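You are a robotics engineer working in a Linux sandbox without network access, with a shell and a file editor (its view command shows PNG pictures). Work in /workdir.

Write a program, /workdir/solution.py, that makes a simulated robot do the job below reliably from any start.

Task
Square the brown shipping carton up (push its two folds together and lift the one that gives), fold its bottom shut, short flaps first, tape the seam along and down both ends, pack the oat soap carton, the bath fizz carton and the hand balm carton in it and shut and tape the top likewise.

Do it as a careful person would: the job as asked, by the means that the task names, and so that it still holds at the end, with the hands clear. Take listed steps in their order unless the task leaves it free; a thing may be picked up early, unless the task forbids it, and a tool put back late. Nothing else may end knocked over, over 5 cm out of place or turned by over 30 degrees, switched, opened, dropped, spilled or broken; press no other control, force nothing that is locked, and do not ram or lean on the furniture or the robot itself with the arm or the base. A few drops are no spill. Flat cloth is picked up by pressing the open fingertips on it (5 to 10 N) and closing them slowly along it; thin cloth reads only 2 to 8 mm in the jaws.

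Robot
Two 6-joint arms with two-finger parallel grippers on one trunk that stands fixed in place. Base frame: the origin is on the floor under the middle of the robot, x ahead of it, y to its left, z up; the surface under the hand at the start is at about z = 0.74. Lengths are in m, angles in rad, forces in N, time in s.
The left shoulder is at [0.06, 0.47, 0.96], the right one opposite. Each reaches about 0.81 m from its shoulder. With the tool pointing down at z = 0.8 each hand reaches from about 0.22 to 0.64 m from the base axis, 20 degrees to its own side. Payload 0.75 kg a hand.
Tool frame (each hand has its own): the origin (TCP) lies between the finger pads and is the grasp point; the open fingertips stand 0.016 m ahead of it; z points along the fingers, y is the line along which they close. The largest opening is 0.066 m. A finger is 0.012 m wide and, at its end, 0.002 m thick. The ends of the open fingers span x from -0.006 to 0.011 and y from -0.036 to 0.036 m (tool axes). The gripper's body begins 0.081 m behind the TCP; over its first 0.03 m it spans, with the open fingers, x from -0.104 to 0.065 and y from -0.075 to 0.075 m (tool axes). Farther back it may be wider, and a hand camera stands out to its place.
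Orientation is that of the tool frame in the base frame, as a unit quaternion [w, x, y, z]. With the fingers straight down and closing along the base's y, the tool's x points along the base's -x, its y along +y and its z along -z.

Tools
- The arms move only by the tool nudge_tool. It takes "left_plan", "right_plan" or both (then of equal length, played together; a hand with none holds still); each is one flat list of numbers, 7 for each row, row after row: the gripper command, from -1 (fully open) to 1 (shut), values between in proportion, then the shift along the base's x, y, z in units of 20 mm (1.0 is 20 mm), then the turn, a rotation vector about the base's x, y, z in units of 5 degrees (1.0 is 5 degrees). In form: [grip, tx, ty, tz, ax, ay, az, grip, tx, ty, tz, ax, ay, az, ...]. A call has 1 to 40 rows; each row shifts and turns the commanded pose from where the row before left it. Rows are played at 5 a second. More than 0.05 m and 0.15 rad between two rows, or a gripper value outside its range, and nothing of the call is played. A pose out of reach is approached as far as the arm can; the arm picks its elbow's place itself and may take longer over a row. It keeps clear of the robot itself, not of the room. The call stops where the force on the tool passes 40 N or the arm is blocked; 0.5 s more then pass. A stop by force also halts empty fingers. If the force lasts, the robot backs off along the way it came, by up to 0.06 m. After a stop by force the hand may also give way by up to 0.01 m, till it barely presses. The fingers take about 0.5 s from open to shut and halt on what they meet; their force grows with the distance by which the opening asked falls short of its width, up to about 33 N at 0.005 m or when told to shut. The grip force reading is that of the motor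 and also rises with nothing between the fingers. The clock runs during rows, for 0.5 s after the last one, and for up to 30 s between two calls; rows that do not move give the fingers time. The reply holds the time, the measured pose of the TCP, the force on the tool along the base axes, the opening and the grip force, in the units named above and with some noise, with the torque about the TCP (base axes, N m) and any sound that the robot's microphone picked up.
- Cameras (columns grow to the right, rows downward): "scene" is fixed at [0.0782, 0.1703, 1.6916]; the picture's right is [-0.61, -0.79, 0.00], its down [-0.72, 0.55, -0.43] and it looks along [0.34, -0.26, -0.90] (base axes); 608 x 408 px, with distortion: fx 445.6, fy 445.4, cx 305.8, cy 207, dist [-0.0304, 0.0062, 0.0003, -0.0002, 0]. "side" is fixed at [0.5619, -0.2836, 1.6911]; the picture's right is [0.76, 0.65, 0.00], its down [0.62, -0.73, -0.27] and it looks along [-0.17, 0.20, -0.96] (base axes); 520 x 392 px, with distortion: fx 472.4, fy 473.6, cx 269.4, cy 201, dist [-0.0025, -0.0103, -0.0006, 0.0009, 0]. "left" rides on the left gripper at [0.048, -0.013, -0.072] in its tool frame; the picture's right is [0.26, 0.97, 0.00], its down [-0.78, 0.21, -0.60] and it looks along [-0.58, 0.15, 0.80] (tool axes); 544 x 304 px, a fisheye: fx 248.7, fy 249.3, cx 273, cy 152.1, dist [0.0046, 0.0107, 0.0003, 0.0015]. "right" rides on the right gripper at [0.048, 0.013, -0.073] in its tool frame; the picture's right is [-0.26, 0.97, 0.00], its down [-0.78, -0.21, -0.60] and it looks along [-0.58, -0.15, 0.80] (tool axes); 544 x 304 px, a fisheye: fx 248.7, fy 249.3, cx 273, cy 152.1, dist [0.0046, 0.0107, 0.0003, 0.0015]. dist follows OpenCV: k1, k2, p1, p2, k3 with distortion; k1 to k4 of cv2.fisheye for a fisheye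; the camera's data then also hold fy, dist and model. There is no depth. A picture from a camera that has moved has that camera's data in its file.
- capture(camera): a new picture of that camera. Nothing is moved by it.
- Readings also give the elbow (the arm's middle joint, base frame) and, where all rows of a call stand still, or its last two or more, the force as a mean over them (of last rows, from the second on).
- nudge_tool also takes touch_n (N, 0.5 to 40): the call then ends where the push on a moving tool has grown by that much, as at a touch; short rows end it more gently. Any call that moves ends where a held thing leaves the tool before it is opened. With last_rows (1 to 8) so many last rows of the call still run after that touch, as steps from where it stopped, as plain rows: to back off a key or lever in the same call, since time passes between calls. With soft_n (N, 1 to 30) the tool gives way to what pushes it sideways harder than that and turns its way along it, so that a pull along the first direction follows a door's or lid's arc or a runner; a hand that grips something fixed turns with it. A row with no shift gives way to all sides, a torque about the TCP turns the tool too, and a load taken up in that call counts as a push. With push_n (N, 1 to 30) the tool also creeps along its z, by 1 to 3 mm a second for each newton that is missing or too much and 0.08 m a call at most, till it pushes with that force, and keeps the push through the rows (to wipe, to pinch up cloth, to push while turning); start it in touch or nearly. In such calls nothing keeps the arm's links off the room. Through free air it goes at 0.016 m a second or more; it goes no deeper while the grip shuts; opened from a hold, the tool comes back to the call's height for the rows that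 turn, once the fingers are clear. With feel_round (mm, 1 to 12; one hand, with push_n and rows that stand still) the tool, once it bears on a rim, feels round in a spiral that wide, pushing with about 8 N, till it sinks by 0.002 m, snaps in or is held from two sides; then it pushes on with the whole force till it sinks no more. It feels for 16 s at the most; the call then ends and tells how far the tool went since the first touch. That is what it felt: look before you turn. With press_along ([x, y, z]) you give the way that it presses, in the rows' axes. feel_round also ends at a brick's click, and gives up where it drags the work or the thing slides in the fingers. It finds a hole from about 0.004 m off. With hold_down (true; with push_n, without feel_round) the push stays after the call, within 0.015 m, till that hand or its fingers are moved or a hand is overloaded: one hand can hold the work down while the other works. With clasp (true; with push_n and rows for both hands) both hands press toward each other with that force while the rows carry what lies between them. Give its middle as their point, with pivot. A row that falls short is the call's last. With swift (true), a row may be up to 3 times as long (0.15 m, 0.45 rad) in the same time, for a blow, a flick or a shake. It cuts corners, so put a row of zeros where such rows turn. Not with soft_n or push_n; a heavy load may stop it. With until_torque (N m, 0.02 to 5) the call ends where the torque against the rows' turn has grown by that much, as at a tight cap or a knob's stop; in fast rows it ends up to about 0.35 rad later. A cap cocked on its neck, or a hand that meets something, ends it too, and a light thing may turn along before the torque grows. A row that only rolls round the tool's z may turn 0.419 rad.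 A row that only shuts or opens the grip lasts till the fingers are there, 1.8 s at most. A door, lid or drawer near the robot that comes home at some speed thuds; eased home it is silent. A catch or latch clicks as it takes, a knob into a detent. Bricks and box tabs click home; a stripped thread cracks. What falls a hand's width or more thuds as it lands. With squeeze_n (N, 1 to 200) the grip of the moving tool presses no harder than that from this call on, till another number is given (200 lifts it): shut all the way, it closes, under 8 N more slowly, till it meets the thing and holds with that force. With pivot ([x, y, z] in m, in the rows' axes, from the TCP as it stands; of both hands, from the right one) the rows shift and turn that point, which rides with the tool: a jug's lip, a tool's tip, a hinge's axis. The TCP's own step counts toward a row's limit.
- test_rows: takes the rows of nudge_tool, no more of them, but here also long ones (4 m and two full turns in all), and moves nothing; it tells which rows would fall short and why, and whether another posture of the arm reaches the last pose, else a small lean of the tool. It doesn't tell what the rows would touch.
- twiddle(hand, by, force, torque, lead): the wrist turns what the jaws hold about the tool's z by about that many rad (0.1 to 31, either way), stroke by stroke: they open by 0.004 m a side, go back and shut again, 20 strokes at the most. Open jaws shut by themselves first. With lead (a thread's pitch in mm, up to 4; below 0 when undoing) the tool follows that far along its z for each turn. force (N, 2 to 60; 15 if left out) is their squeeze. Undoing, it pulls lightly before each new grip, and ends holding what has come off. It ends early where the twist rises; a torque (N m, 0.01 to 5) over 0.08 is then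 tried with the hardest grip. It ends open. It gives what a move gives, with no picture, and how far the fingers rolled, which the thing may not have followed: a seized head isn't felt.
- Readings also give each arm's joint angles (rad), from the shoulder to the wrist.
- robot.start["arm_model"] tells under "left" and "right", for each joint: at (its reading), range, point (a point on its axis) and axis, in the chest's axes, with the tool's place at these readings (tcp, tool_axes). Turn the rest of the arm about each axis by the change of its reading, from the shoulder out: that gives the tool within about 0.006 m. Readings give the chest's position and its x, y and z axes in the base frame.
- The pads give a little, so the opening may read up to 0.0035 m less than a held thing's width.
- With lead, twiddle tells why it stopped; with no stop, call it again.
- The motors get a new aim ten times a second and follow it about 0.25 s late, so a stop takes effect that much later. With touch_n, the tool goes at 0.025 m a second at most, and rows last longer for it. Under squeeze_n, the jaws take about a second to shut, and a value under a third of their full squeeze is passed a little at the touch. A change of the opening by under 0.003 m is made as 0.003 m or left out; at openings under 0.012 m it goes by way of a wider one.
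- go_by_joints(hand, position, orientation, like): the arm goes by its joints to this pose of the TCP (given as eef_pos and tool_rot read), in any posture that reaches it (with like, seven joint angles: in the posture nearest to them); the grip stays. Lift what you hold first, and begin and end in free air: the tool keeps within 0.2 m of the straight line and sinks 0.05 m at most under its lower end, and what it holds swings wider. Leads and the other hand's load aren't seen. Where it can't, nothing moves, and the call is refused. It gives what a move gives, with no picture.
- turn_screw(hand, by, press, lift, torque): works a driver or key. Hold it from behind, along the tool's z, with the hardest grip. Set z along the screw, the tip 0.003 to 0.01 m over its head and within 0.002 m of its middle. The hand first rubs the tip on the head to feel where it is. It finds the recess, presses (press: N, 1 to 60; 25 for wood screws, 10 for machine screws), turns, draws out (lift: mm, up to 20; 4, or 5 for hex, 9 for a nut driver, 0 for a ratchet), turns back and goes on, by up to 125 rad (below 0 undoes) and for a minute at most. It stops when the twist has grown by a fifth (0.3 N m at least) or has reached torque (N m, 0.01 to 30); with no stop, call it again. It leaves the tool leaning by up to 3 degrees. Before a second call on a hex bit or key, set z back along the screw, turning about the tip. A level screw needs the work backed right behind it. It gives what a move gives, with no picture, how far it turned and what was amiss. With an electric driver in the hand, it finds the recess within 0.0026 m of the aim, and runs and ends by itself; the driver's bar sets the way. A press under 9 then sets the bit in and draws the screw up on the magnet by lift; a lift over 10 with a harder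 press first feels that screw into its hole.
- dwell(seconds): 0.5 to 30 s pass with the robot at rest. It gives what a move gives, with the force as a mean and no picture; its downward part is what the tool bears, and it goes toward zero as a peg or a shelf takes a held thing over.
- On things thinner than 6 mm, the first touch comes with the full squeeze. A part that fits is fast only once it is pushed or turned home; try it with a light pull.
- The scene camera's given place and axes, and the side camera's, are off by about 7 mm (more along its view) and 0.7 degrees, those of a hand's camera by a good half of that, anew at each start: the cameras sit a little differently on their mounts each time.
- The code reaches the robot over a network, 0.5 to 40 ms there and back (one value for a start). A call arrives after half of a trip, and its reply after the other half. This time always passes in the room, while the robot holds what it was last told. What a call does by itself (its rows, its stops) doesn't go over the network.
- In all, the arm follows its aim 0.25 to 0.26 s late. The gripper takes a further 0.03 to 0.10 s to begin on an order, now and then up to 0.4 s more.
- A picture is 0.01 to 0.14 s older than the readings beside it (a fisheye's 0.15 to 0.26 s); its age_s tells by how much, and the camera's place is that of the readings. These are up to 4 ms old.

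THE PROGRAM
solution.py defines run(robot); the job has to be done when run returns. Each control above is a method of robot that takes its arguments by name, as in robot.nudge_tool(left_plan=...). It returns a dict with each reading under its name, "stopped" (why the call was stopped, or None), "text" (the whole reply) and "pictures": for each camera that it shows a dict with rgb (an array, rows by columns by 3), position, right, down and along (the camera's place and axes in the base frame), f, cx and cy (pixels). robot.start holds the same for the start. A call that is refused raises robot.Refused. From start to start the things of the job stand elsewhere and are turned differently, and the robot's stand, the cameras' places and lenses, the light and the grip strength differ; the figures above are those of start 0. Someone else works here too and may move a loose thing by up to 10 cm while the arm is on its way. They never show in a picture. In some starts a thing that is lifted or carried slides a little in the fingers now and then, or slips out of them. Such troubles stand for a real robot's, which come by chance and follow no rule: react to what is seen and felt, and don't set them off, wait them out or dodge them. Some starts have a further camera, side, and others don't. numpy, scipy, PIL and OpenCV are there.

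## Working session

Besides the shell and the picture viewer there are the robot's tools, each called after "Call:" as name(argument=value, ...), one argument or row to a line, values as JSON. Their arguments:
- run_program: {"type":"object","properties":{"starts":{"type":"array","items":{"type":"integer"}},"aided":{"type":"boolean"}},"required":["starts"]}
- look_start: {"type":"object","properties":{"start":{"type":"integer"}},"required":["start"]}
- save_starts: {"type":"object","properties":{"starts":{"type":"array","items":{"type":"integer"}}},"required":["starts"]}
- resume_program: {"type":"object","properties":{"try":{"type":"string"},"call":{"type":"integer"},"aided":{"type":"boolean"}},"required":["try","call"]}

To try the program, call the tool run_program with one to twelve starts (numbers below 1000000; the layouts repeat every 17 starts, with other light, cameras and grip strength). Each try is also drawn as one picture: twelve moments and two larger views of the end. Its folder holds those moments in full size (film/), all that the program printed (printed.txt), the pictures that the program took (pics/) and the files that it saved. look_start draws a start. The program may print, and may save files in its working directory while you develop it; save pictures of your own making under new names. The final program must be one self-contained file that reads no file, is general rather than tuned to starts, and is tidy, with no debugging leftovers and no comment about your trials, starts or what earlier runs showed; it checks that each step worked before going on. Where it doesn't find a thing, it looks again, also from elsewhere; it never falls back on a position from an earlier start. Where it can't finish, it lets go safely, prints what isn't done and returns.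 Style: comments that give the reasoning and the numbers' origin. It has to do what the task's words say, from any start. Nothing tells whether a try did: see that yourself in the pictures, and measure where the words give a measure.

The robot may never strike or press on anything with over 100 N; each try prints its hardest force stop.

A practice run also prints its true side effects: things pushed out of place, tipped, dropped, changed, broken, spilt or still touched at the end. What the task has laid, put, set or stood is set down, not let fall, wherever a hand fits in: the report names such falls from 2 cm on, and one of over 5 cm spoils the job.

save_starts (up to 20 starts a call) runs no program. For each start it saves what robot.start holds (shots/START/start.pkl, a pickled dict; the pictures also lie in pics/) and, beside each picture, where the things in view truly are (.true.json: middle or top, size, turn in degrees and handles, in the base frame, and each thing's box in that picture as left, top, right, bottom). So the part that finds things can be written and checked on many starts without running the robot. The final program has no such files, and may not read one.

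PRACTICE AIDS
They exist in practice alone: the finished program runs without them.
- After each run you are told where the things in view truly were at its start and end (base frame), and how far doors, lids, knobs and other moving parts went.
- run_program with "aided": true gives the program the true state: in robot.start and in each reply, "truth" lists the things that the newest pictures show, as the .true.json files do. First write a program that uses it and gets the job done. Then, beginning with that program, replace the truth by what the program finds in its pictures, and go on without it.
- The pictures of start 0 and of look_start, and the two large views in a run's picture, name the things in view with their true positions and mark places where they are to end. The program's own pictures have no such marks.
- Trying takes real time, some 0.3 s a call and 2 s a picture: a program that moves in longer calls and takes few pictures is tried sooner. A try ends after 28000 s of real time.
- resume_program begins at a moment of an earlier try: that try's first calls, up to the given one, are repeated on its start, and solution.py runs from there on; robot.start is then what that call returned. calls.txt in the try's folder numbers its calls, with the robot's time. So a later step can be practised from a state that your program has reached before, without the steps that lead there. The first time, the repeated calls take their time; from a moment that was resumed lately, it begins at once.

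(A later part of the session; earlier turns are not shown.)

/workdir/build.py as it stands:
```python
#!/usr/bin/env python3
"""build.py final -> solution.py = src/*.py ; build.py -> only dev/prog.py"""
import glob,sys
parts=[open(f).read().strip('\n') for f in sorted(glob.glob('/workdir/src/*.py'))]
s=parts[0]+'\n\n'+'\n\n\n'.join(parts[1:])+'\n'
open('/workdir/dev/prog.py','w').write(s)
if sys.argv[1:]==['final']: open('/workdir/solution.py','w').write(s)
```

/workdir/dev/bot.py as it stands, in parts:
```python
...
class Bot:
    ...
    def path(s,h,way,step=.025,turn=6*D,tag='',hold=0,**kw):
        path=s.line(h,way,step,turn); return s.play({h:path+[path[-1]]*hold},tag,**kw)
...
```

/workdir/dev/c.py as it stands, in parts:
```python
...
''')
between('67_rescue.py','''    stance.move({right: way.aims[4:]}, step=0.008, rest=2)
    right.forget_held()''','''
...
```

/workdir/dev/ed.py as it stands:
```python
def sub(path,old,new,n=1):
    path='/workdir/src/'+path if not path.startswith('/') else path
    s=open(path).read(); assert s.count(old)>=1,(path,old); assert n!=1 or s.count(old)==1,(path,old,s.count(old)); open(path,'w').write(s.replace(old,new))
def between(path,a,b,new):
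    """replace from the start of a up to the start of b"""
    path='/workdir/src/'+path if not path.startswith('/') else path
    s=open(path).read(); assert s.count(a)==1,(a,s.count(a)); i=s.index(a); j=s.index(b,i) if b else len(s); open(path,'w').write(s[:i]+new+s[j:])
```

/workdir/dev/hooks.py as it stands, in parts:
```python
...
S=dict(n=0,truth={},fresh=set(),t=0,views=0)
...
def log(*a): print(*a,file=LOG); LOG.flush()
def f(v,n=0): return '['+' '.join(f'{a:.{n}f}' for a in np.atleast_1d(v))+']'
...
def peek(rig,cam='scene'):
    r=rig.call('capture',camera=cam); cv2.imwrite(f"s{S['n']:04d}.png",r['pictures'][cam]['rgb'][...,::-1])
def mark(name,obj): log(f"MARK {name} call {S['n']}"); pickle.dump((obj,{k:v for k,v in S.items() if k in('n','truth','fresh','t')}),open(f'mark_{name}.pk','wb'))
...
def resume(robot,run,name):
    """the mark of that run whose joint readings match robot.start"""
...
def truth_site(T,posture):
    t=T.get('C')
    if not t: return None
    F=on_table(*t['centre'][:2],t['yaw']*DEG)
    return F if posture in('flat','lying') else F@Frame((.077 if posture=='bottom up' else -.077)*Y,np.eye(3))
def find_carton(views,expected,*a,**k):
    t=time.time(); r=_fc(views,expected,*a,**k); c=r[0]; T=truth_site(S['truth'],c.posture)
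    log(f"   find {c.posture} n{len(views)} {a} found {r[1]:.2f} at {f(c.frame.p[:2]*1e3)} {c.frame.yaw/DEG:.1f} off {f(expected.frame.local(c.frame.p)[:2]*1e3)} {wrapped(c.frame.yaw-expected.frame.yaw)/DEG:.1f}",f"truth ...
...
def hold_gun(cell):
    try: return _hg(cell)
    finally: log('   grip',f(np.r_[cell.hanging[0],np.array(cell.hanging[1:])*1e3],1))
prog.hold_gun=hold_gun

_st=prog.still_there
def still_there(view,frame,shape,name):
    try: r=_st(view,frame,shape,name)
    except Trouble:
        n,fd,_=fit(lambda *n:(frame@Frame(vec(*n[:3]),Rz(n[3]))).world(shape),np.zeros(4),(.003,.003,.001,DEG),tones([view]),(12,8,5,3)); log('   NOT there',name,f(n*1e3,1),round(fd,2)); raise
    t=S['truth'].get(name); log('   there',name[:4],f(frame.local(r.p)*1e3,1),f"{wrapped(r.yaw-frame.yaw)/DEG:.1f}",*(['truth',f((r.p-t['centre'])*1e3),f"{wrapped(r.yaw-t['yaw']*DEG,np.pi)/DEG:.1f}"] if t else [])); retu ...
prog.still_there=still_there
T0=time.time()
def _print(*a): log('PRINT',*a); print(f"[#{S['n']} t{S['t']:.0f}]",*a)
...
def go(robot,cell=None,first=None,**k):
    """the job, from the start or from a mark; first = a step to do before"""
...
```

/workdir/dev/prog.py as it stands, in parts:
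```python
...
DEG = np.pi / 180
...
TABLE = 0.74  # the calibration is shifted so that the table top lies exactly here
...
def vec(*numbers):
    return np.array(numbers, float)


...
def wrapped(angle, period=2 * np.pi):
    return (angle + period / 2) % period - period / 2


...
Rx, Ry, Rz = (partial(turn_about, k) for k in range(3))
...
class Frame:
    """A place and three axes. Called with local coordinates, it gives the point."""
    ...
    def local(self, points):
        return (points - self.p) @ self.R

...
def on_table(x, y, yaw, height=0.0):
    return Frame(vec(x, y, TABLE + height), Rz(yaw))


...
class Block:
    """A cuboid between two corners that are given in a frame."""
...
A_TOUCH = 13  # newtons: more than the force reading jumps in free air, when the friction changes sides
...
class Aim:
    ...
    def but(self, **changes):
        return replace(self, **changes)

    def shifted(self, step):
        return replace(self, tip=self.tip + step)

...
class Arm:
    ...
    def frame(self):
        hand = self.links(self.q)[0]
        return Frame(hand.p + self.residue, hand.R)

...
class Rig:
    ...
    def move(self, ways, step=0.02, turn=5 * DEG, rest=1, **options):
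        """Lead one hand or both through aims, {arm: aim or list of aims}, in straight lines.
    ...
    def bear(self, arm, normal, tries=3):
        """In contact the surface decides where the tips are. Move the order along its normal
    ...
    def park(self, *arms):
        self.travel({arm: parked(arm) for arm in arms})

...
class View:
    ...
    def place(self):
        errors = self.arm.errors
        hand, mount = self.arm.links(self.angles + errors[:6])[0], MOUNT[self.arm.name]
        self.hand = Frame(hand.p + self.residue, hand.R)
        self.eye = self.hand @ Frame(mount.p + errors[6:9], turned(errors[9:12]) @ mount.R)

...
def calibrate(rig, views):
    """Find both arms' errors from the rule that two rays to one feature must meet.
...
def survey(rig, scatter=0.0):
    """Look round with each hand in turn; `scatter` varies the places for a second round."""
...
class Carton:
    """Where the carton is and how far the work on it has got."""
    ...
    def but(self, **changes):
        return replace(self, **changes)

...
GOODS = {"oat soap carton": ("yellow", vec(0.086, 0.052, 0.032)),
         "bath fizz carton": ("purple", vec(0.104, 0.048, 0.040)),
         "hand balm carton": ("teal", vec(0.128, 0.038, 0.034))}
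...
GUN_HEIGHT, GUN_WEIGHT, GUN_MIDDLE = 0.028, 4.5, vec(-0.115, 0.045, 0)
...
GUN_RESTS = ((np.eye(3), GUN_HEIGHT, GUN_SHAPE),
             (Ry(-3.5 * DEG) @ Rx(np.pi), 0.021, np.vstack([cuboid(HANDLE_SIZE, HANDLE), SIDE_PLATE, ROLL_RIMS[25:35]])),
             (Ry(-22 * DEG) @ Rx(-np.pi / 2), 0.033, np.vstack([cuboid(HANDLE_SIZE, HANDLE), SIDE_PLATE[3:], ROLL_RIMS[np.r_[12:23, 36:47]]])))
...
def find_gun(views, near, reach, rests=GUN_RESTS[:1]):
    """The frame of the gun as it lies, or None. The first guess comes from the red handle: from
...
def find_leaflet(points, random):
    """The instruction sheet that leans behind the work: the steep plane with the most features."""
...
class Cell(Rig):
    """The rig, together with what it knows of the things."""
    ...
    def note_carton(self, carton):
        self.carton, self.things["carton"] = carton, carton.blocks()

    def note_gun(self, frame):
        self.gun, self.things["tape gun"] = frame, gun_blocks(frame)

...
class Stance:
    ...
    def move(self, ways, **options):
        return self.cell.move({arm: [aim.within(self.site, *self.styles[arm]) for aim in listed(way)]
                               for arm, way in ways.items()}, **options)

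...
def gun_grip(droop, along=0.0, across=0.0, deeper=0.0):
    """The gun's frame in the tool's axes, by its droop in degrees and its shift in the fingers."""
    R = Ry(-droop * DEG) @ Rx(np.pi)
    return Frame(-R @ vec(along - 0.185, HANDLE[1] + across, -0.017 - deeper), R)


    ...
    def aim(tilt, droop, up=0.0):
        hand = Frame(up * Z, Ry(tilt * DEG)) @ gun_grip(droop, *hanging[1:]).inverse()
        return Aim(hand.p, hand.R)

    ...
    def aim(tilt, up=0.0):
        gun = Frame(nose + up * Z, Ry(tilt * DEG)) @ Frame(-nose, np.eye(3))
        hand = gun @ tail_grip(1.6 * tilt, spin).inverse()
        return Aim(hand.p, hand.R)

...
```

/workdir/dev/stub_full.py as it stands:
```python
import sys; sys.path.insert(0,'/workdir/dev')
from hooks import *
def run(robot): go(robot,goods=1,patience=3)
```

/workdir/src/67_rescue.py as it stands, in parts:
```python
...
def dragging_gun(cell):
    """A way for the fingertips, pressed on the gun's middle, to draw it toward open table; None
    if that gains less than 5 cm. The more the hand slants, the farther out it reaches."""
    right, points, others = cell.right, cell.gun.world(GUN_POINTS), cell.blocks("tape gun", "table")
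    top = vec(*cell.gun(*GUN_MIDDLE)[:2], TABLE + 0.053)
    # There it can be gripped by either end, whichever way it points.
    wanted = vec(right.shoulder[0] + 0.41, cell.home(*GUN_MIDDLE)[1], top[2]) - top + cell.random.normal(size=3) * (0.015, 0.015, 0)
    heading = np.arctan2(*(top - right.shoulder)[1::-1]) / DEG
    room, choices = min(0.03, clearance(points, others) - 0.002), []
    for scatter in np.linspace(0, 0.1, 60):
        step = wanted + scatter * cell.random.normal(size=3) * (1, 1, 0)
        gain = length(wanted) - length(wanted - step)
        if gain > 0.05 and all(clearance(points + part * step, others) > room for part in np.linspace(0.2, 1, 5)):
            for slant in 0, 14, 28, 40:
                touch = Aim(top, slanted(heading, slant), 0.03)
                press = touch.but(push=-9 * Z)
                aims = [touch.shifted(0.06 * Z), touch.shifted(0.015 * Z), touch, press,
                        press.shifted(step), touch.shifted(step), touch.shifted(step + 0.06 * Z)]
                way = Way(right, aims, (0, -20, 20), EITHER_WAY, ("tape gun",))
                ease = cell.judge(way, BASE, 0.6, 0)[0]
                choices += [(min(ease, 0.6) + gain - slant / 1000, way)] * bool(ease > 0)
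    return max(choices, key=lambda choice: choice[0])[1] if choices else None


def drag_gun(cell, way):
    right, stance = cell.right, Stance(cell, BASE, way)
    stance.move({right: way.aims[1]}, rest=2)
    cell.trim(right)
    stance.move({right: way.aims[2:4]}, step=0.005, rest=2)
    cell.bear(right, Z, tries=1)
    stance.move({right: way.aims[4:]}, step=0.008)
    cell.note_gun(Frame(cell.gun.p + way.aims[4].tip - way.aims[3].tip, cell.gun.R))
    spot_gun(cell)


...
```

View /workdir/v/m.png

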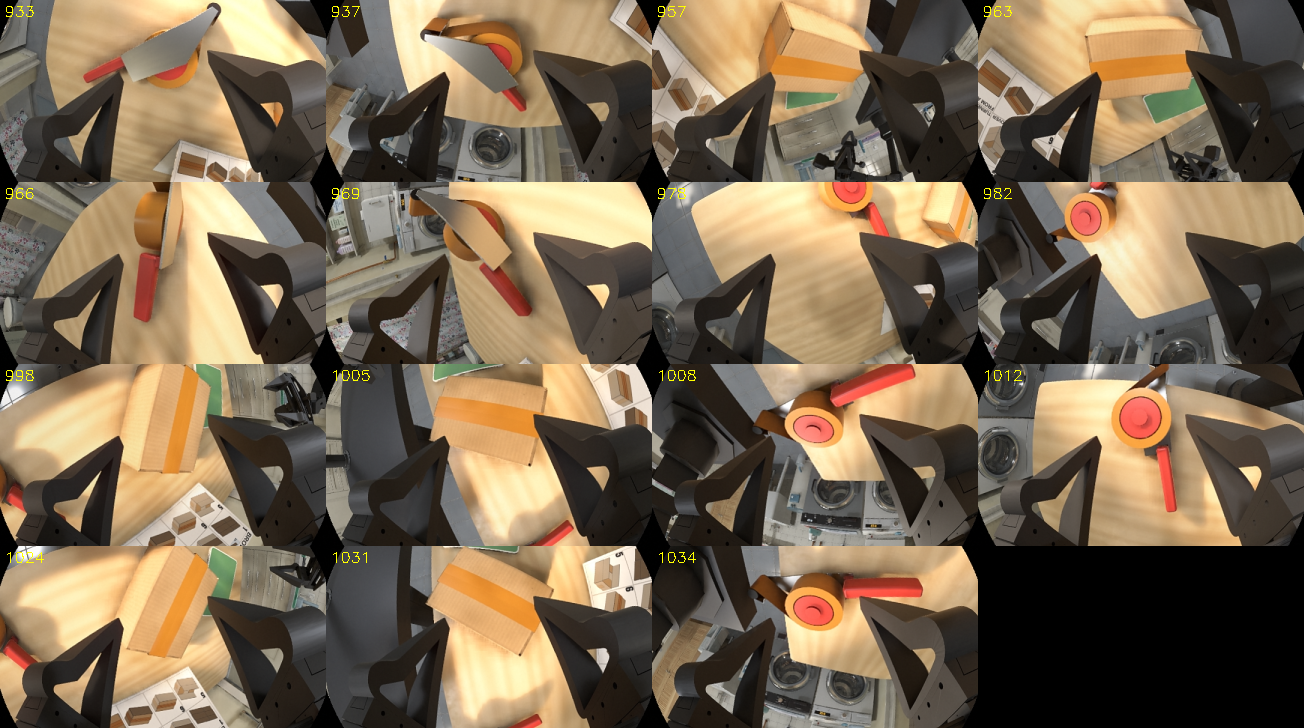

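```bash
cd /workdir; sed -n '920,930p;950,956p;975,982p;1001,1008p' runs/107_start174/calls.txt | awk '{printf "%s:%s@%s ", $1, substr($4,1,2),$2}'; cat > solution.py <<'EOF'
import sys; sys.path.insert(0,'/workdir/dev')
from hooks import *
def run(robot):
    S['goods']=0; prog.print=print
    cell=Cell(robot)
    cell.things["unknown"] = [Block((0.15, -0.8, 0.7), (1, 0.6, 0.86)), Block((0.55, -0.6, 0.7), (1, 0.2, 1.01))]
    cell.park(*cell.arms); views=survey(cell); pts=calibrate(cell,views)
    gun=find_gun(views,vec(.35,-.5),.4,GUN_RESTS); level=gun.p[2]-TABLE-GUN_HEIGHT; log('level',level)
    for arm in cell.arms: arm.errors[14]-=level; arm.aim=arm.aim.shifted(-level*Z)
    for v in views: v.place()
    carton,found,h=find_carton(views,Carton(on_table(.398,-.144,-38*DEG),'upright',DEG*vec(90,90,90,90)),.1)
    cell.note_carton(carton.but(taped=True)); cell.things['leaflet']=[find_leaflet(pts-level*Z,cell.random)]
    cell.note_gun(on_table(*gun.p[:2],gun.yaw,GUN_HEIGHT)); del cell.things['unknown']
    cell.sealed=['bottom up']; cell.packed=list(GOODS); cell.strips['upright']=1
    cell.home=on_table(.441,-.61,6*DEG,GUN_HEIGHT)@Frame(-vec(-.1448,.0503,0),np.eye(3))
    peek(cell); mark('cal',cell)
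    go(robot,cell,stop=lambda what,*a:'gun' not in what,patience=0)
EOF
```

```text
920:ca@1412.2 921:nu@1415.6 922:go@1416.9 923:go@1418.2 924:nu@1419.7 925:nu@1420.8 926:nu@1422.0 927:nu@1423.5 928:nu@1428.6 929:go@1430.3 930:nu@1431.5 950:nu@1457.0 951:go@1458.6 952:nu@1460.1 953:nu@1461.5 954:nu@1466.7 955:go@1468.3 956:nu@1469.4 975:nu@1493.8 976:go@1495.2 977:nu@1496.8 978:nu@1497.9 979:nu@1499.0 980:nu@1501.0 981:nu@1506.1 982:go@1508.1 1001:nu@1533.2 1002:go@1534.8 1003:nu@1536.3 1004:nu@1537.4 1005:nu@1538.6 1006:nu@1540.5 1007:nu@1545.7 1008:go@1546.8 
```

Call:
resume_program(
  try="107_start174",
  call=920,
  aided=true,
)

```text
start 174: the program ran to its end; ended at 1495 s after 75 calls; force stops 1, the hardest at 49 N; side effects: ct gun is still touched; picture: runs/108_start174/film.png
truly, at the start (base frame, m): oat soap carton middle [0.487, 0.091, 0.764], turned 71.0 degrees; brown shipping carton inside top [0.448, -0.212, 0.818], turned -84.0 degrees; bath fizz carton middle [0.414, 0.132, 0.768], turned 71.0 degrees; hand balm carton middle [0.337, 0.153, 0.765], turned 71.0 degrees; green work board middle [0.414, 0.127, 0.744], turned 71.0 degrees; brown shipping carton back bottom flap middle [0.418, -0.365, 0.751], turned to 0.0 degrees (shut 90.0, open 0.0); brown shipping carton front bottom flap middle [0.404, -0.216, 0.742], turned to 0.0 degrees (shut 90.0, open 0.0); brown shipping carton left bottom flap middle [0.404, -0.181, 0.748], turned to 0.0 degrees (shut 90.0, open 0.0); brown shipping carton right bottom flap middle [0.425, -0.4, 0.744], turned to -0.0 degrees (shut 90.0, open 0.0); brown shipping carton back wall middle [0.507, -0.357, 0.751], turned to 178.0 degrees (shut 90.0, open 0.0); brown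 shipping carton left wall middle [0.489, -0.172, 0.748], turned to 2.0 degrees (shut 90.0, open 0.0); brown shipping carton right wall middle [0.51, -0.392, 0.744], turned to 2.0 degrees (shut 90.0, open 0.0); brown shipping carton back top flap middle [0.595, -0.348, 0.751], turned to 0.0 degrees (shut 90.0, open 0.0); brown shipping carton front top flap middle [0.581, -0.199, 0.742], turned to 0.0 degrees (shut 90.0, open 0.0); brown shipping carton left top flap middle [0.573, -0.164, 0.748], turned to 0.0 degrees (shut 90.0, open 0.0); brown shipping carton right top flap middle [0.594, -0.383, 0.744], turned to -0.0 degrees (shut 90.0, open 0.0)
truly, at the end (base frame, m): brown shipping carton middle [0.444, -0.083, 0.792], turned -38.0 degrees; oat soap carton middle [0.388, -0.107, 0.762], turned -128.0 degrees; brown shipping carton inside top [0.398, -0.144, 0.748], turned -38.0 degrees; bath fizz carton middle [0.431, -0.148, 0.766], turned 52.0 degrees; hand balm carton middle [0.395, -0.137, 0.799], turned -127.0 degrees; red tape gun middle [0.348, -0.524, 0.769], turned -160.0 degrees; brown shipping carton back wall middle [0.351, -0.205, 0.792], turned to 90.2 degrees (shut 90.0, open 0.0); green work board middle [0.414, 0.127, 0.744], turned 71.0 degrees; brown shipping carton right wall middle [0.486, -0.212, 0.792], turned to 89.8 degrees (shut 90.0, open 0.0); brown shipping carton back top flap middle [0.374, -0.175, 0.843], turned to 90.7 degrees (shut 90.0, open 0.0); brown shipping carton back bottom flap middle [0.374, -0.175, 0.742], turned to 90.0 degrees (shut 90.0, open 0.0); brown shipping carton right top flap middle [0.456, -0.189, 0.835], turned to 96.5 degrees (shut 90.0, open 0.0); brown shipping carton left top flap middle [0.339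, -0.099, 0.835], turned to 96.7 degrees (shut 90.0, open 0.0); brown shipping carton right bottom flap middle [0.456, -0.189, 0.745], turned to 89.7 degrees (shut 90.0, open 0.0); brown shipping carton front top flap middle [0.421, -0.113, 0.843], turned to 90.7 degrees (shut 90.0, open 0.0); brown shipping carton left wall middle [0.309, -0.076, 0.792], turned to 89.8 degrees (shut 90.0, open 0.0)
truly, parts that move: brown shipping carton back bottom flap turns from 90 (shut) to 0 (open) degrees: 0 at the start, 0 to 90.9 on the way, 90 at the end; brown shipping carton front bottom flap turns from 90 (shut) to 0 (open) degrees: 0 at the start, 0 to 90.9 on the way, 90 at the end; brown shipping carton left bottom flap turns from 90 (shut) to 0 (open) degrees: 0 at the start, 0 to 156.8 on the way, 89.7 at the end; brown shipping carton right bottom flap turns from 90 (shut) to 0 (open) degrees: -0 at the start, -0 to 163.1 on the way, 89.7 at the end; brown shipping carton back wall turns from 90 (shut) to 0 (open) degrees: 178 at the start, 45 to 178 on the way, 90.2 at the end; brown shipping carton left wall turns from 90 (shut) to 0 (open) degrees: 2 at the start, 2 to 135 on the way, 89.8 at the end; brown shipping carton right wall turns from 90 (shut) to 0 (open) degrees: 2 at the start, 2 to 135 on the way, 89.8 at the end; brown shipping carton back top flap turns from 90 (shut) to 0 (open) degrees: 0 at the start, 0 to 90.9 on the way, 90.7 at the end
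[#74 t1495] Trouble while getting the fallen tape gun back: stopped in row 5 (right hand): the force on the tool passed its limit at 49 N (the readings are from after the stop); the commanded pose is now the measured one
stopped at 75
calls 75 t 1495 wall 1396
```

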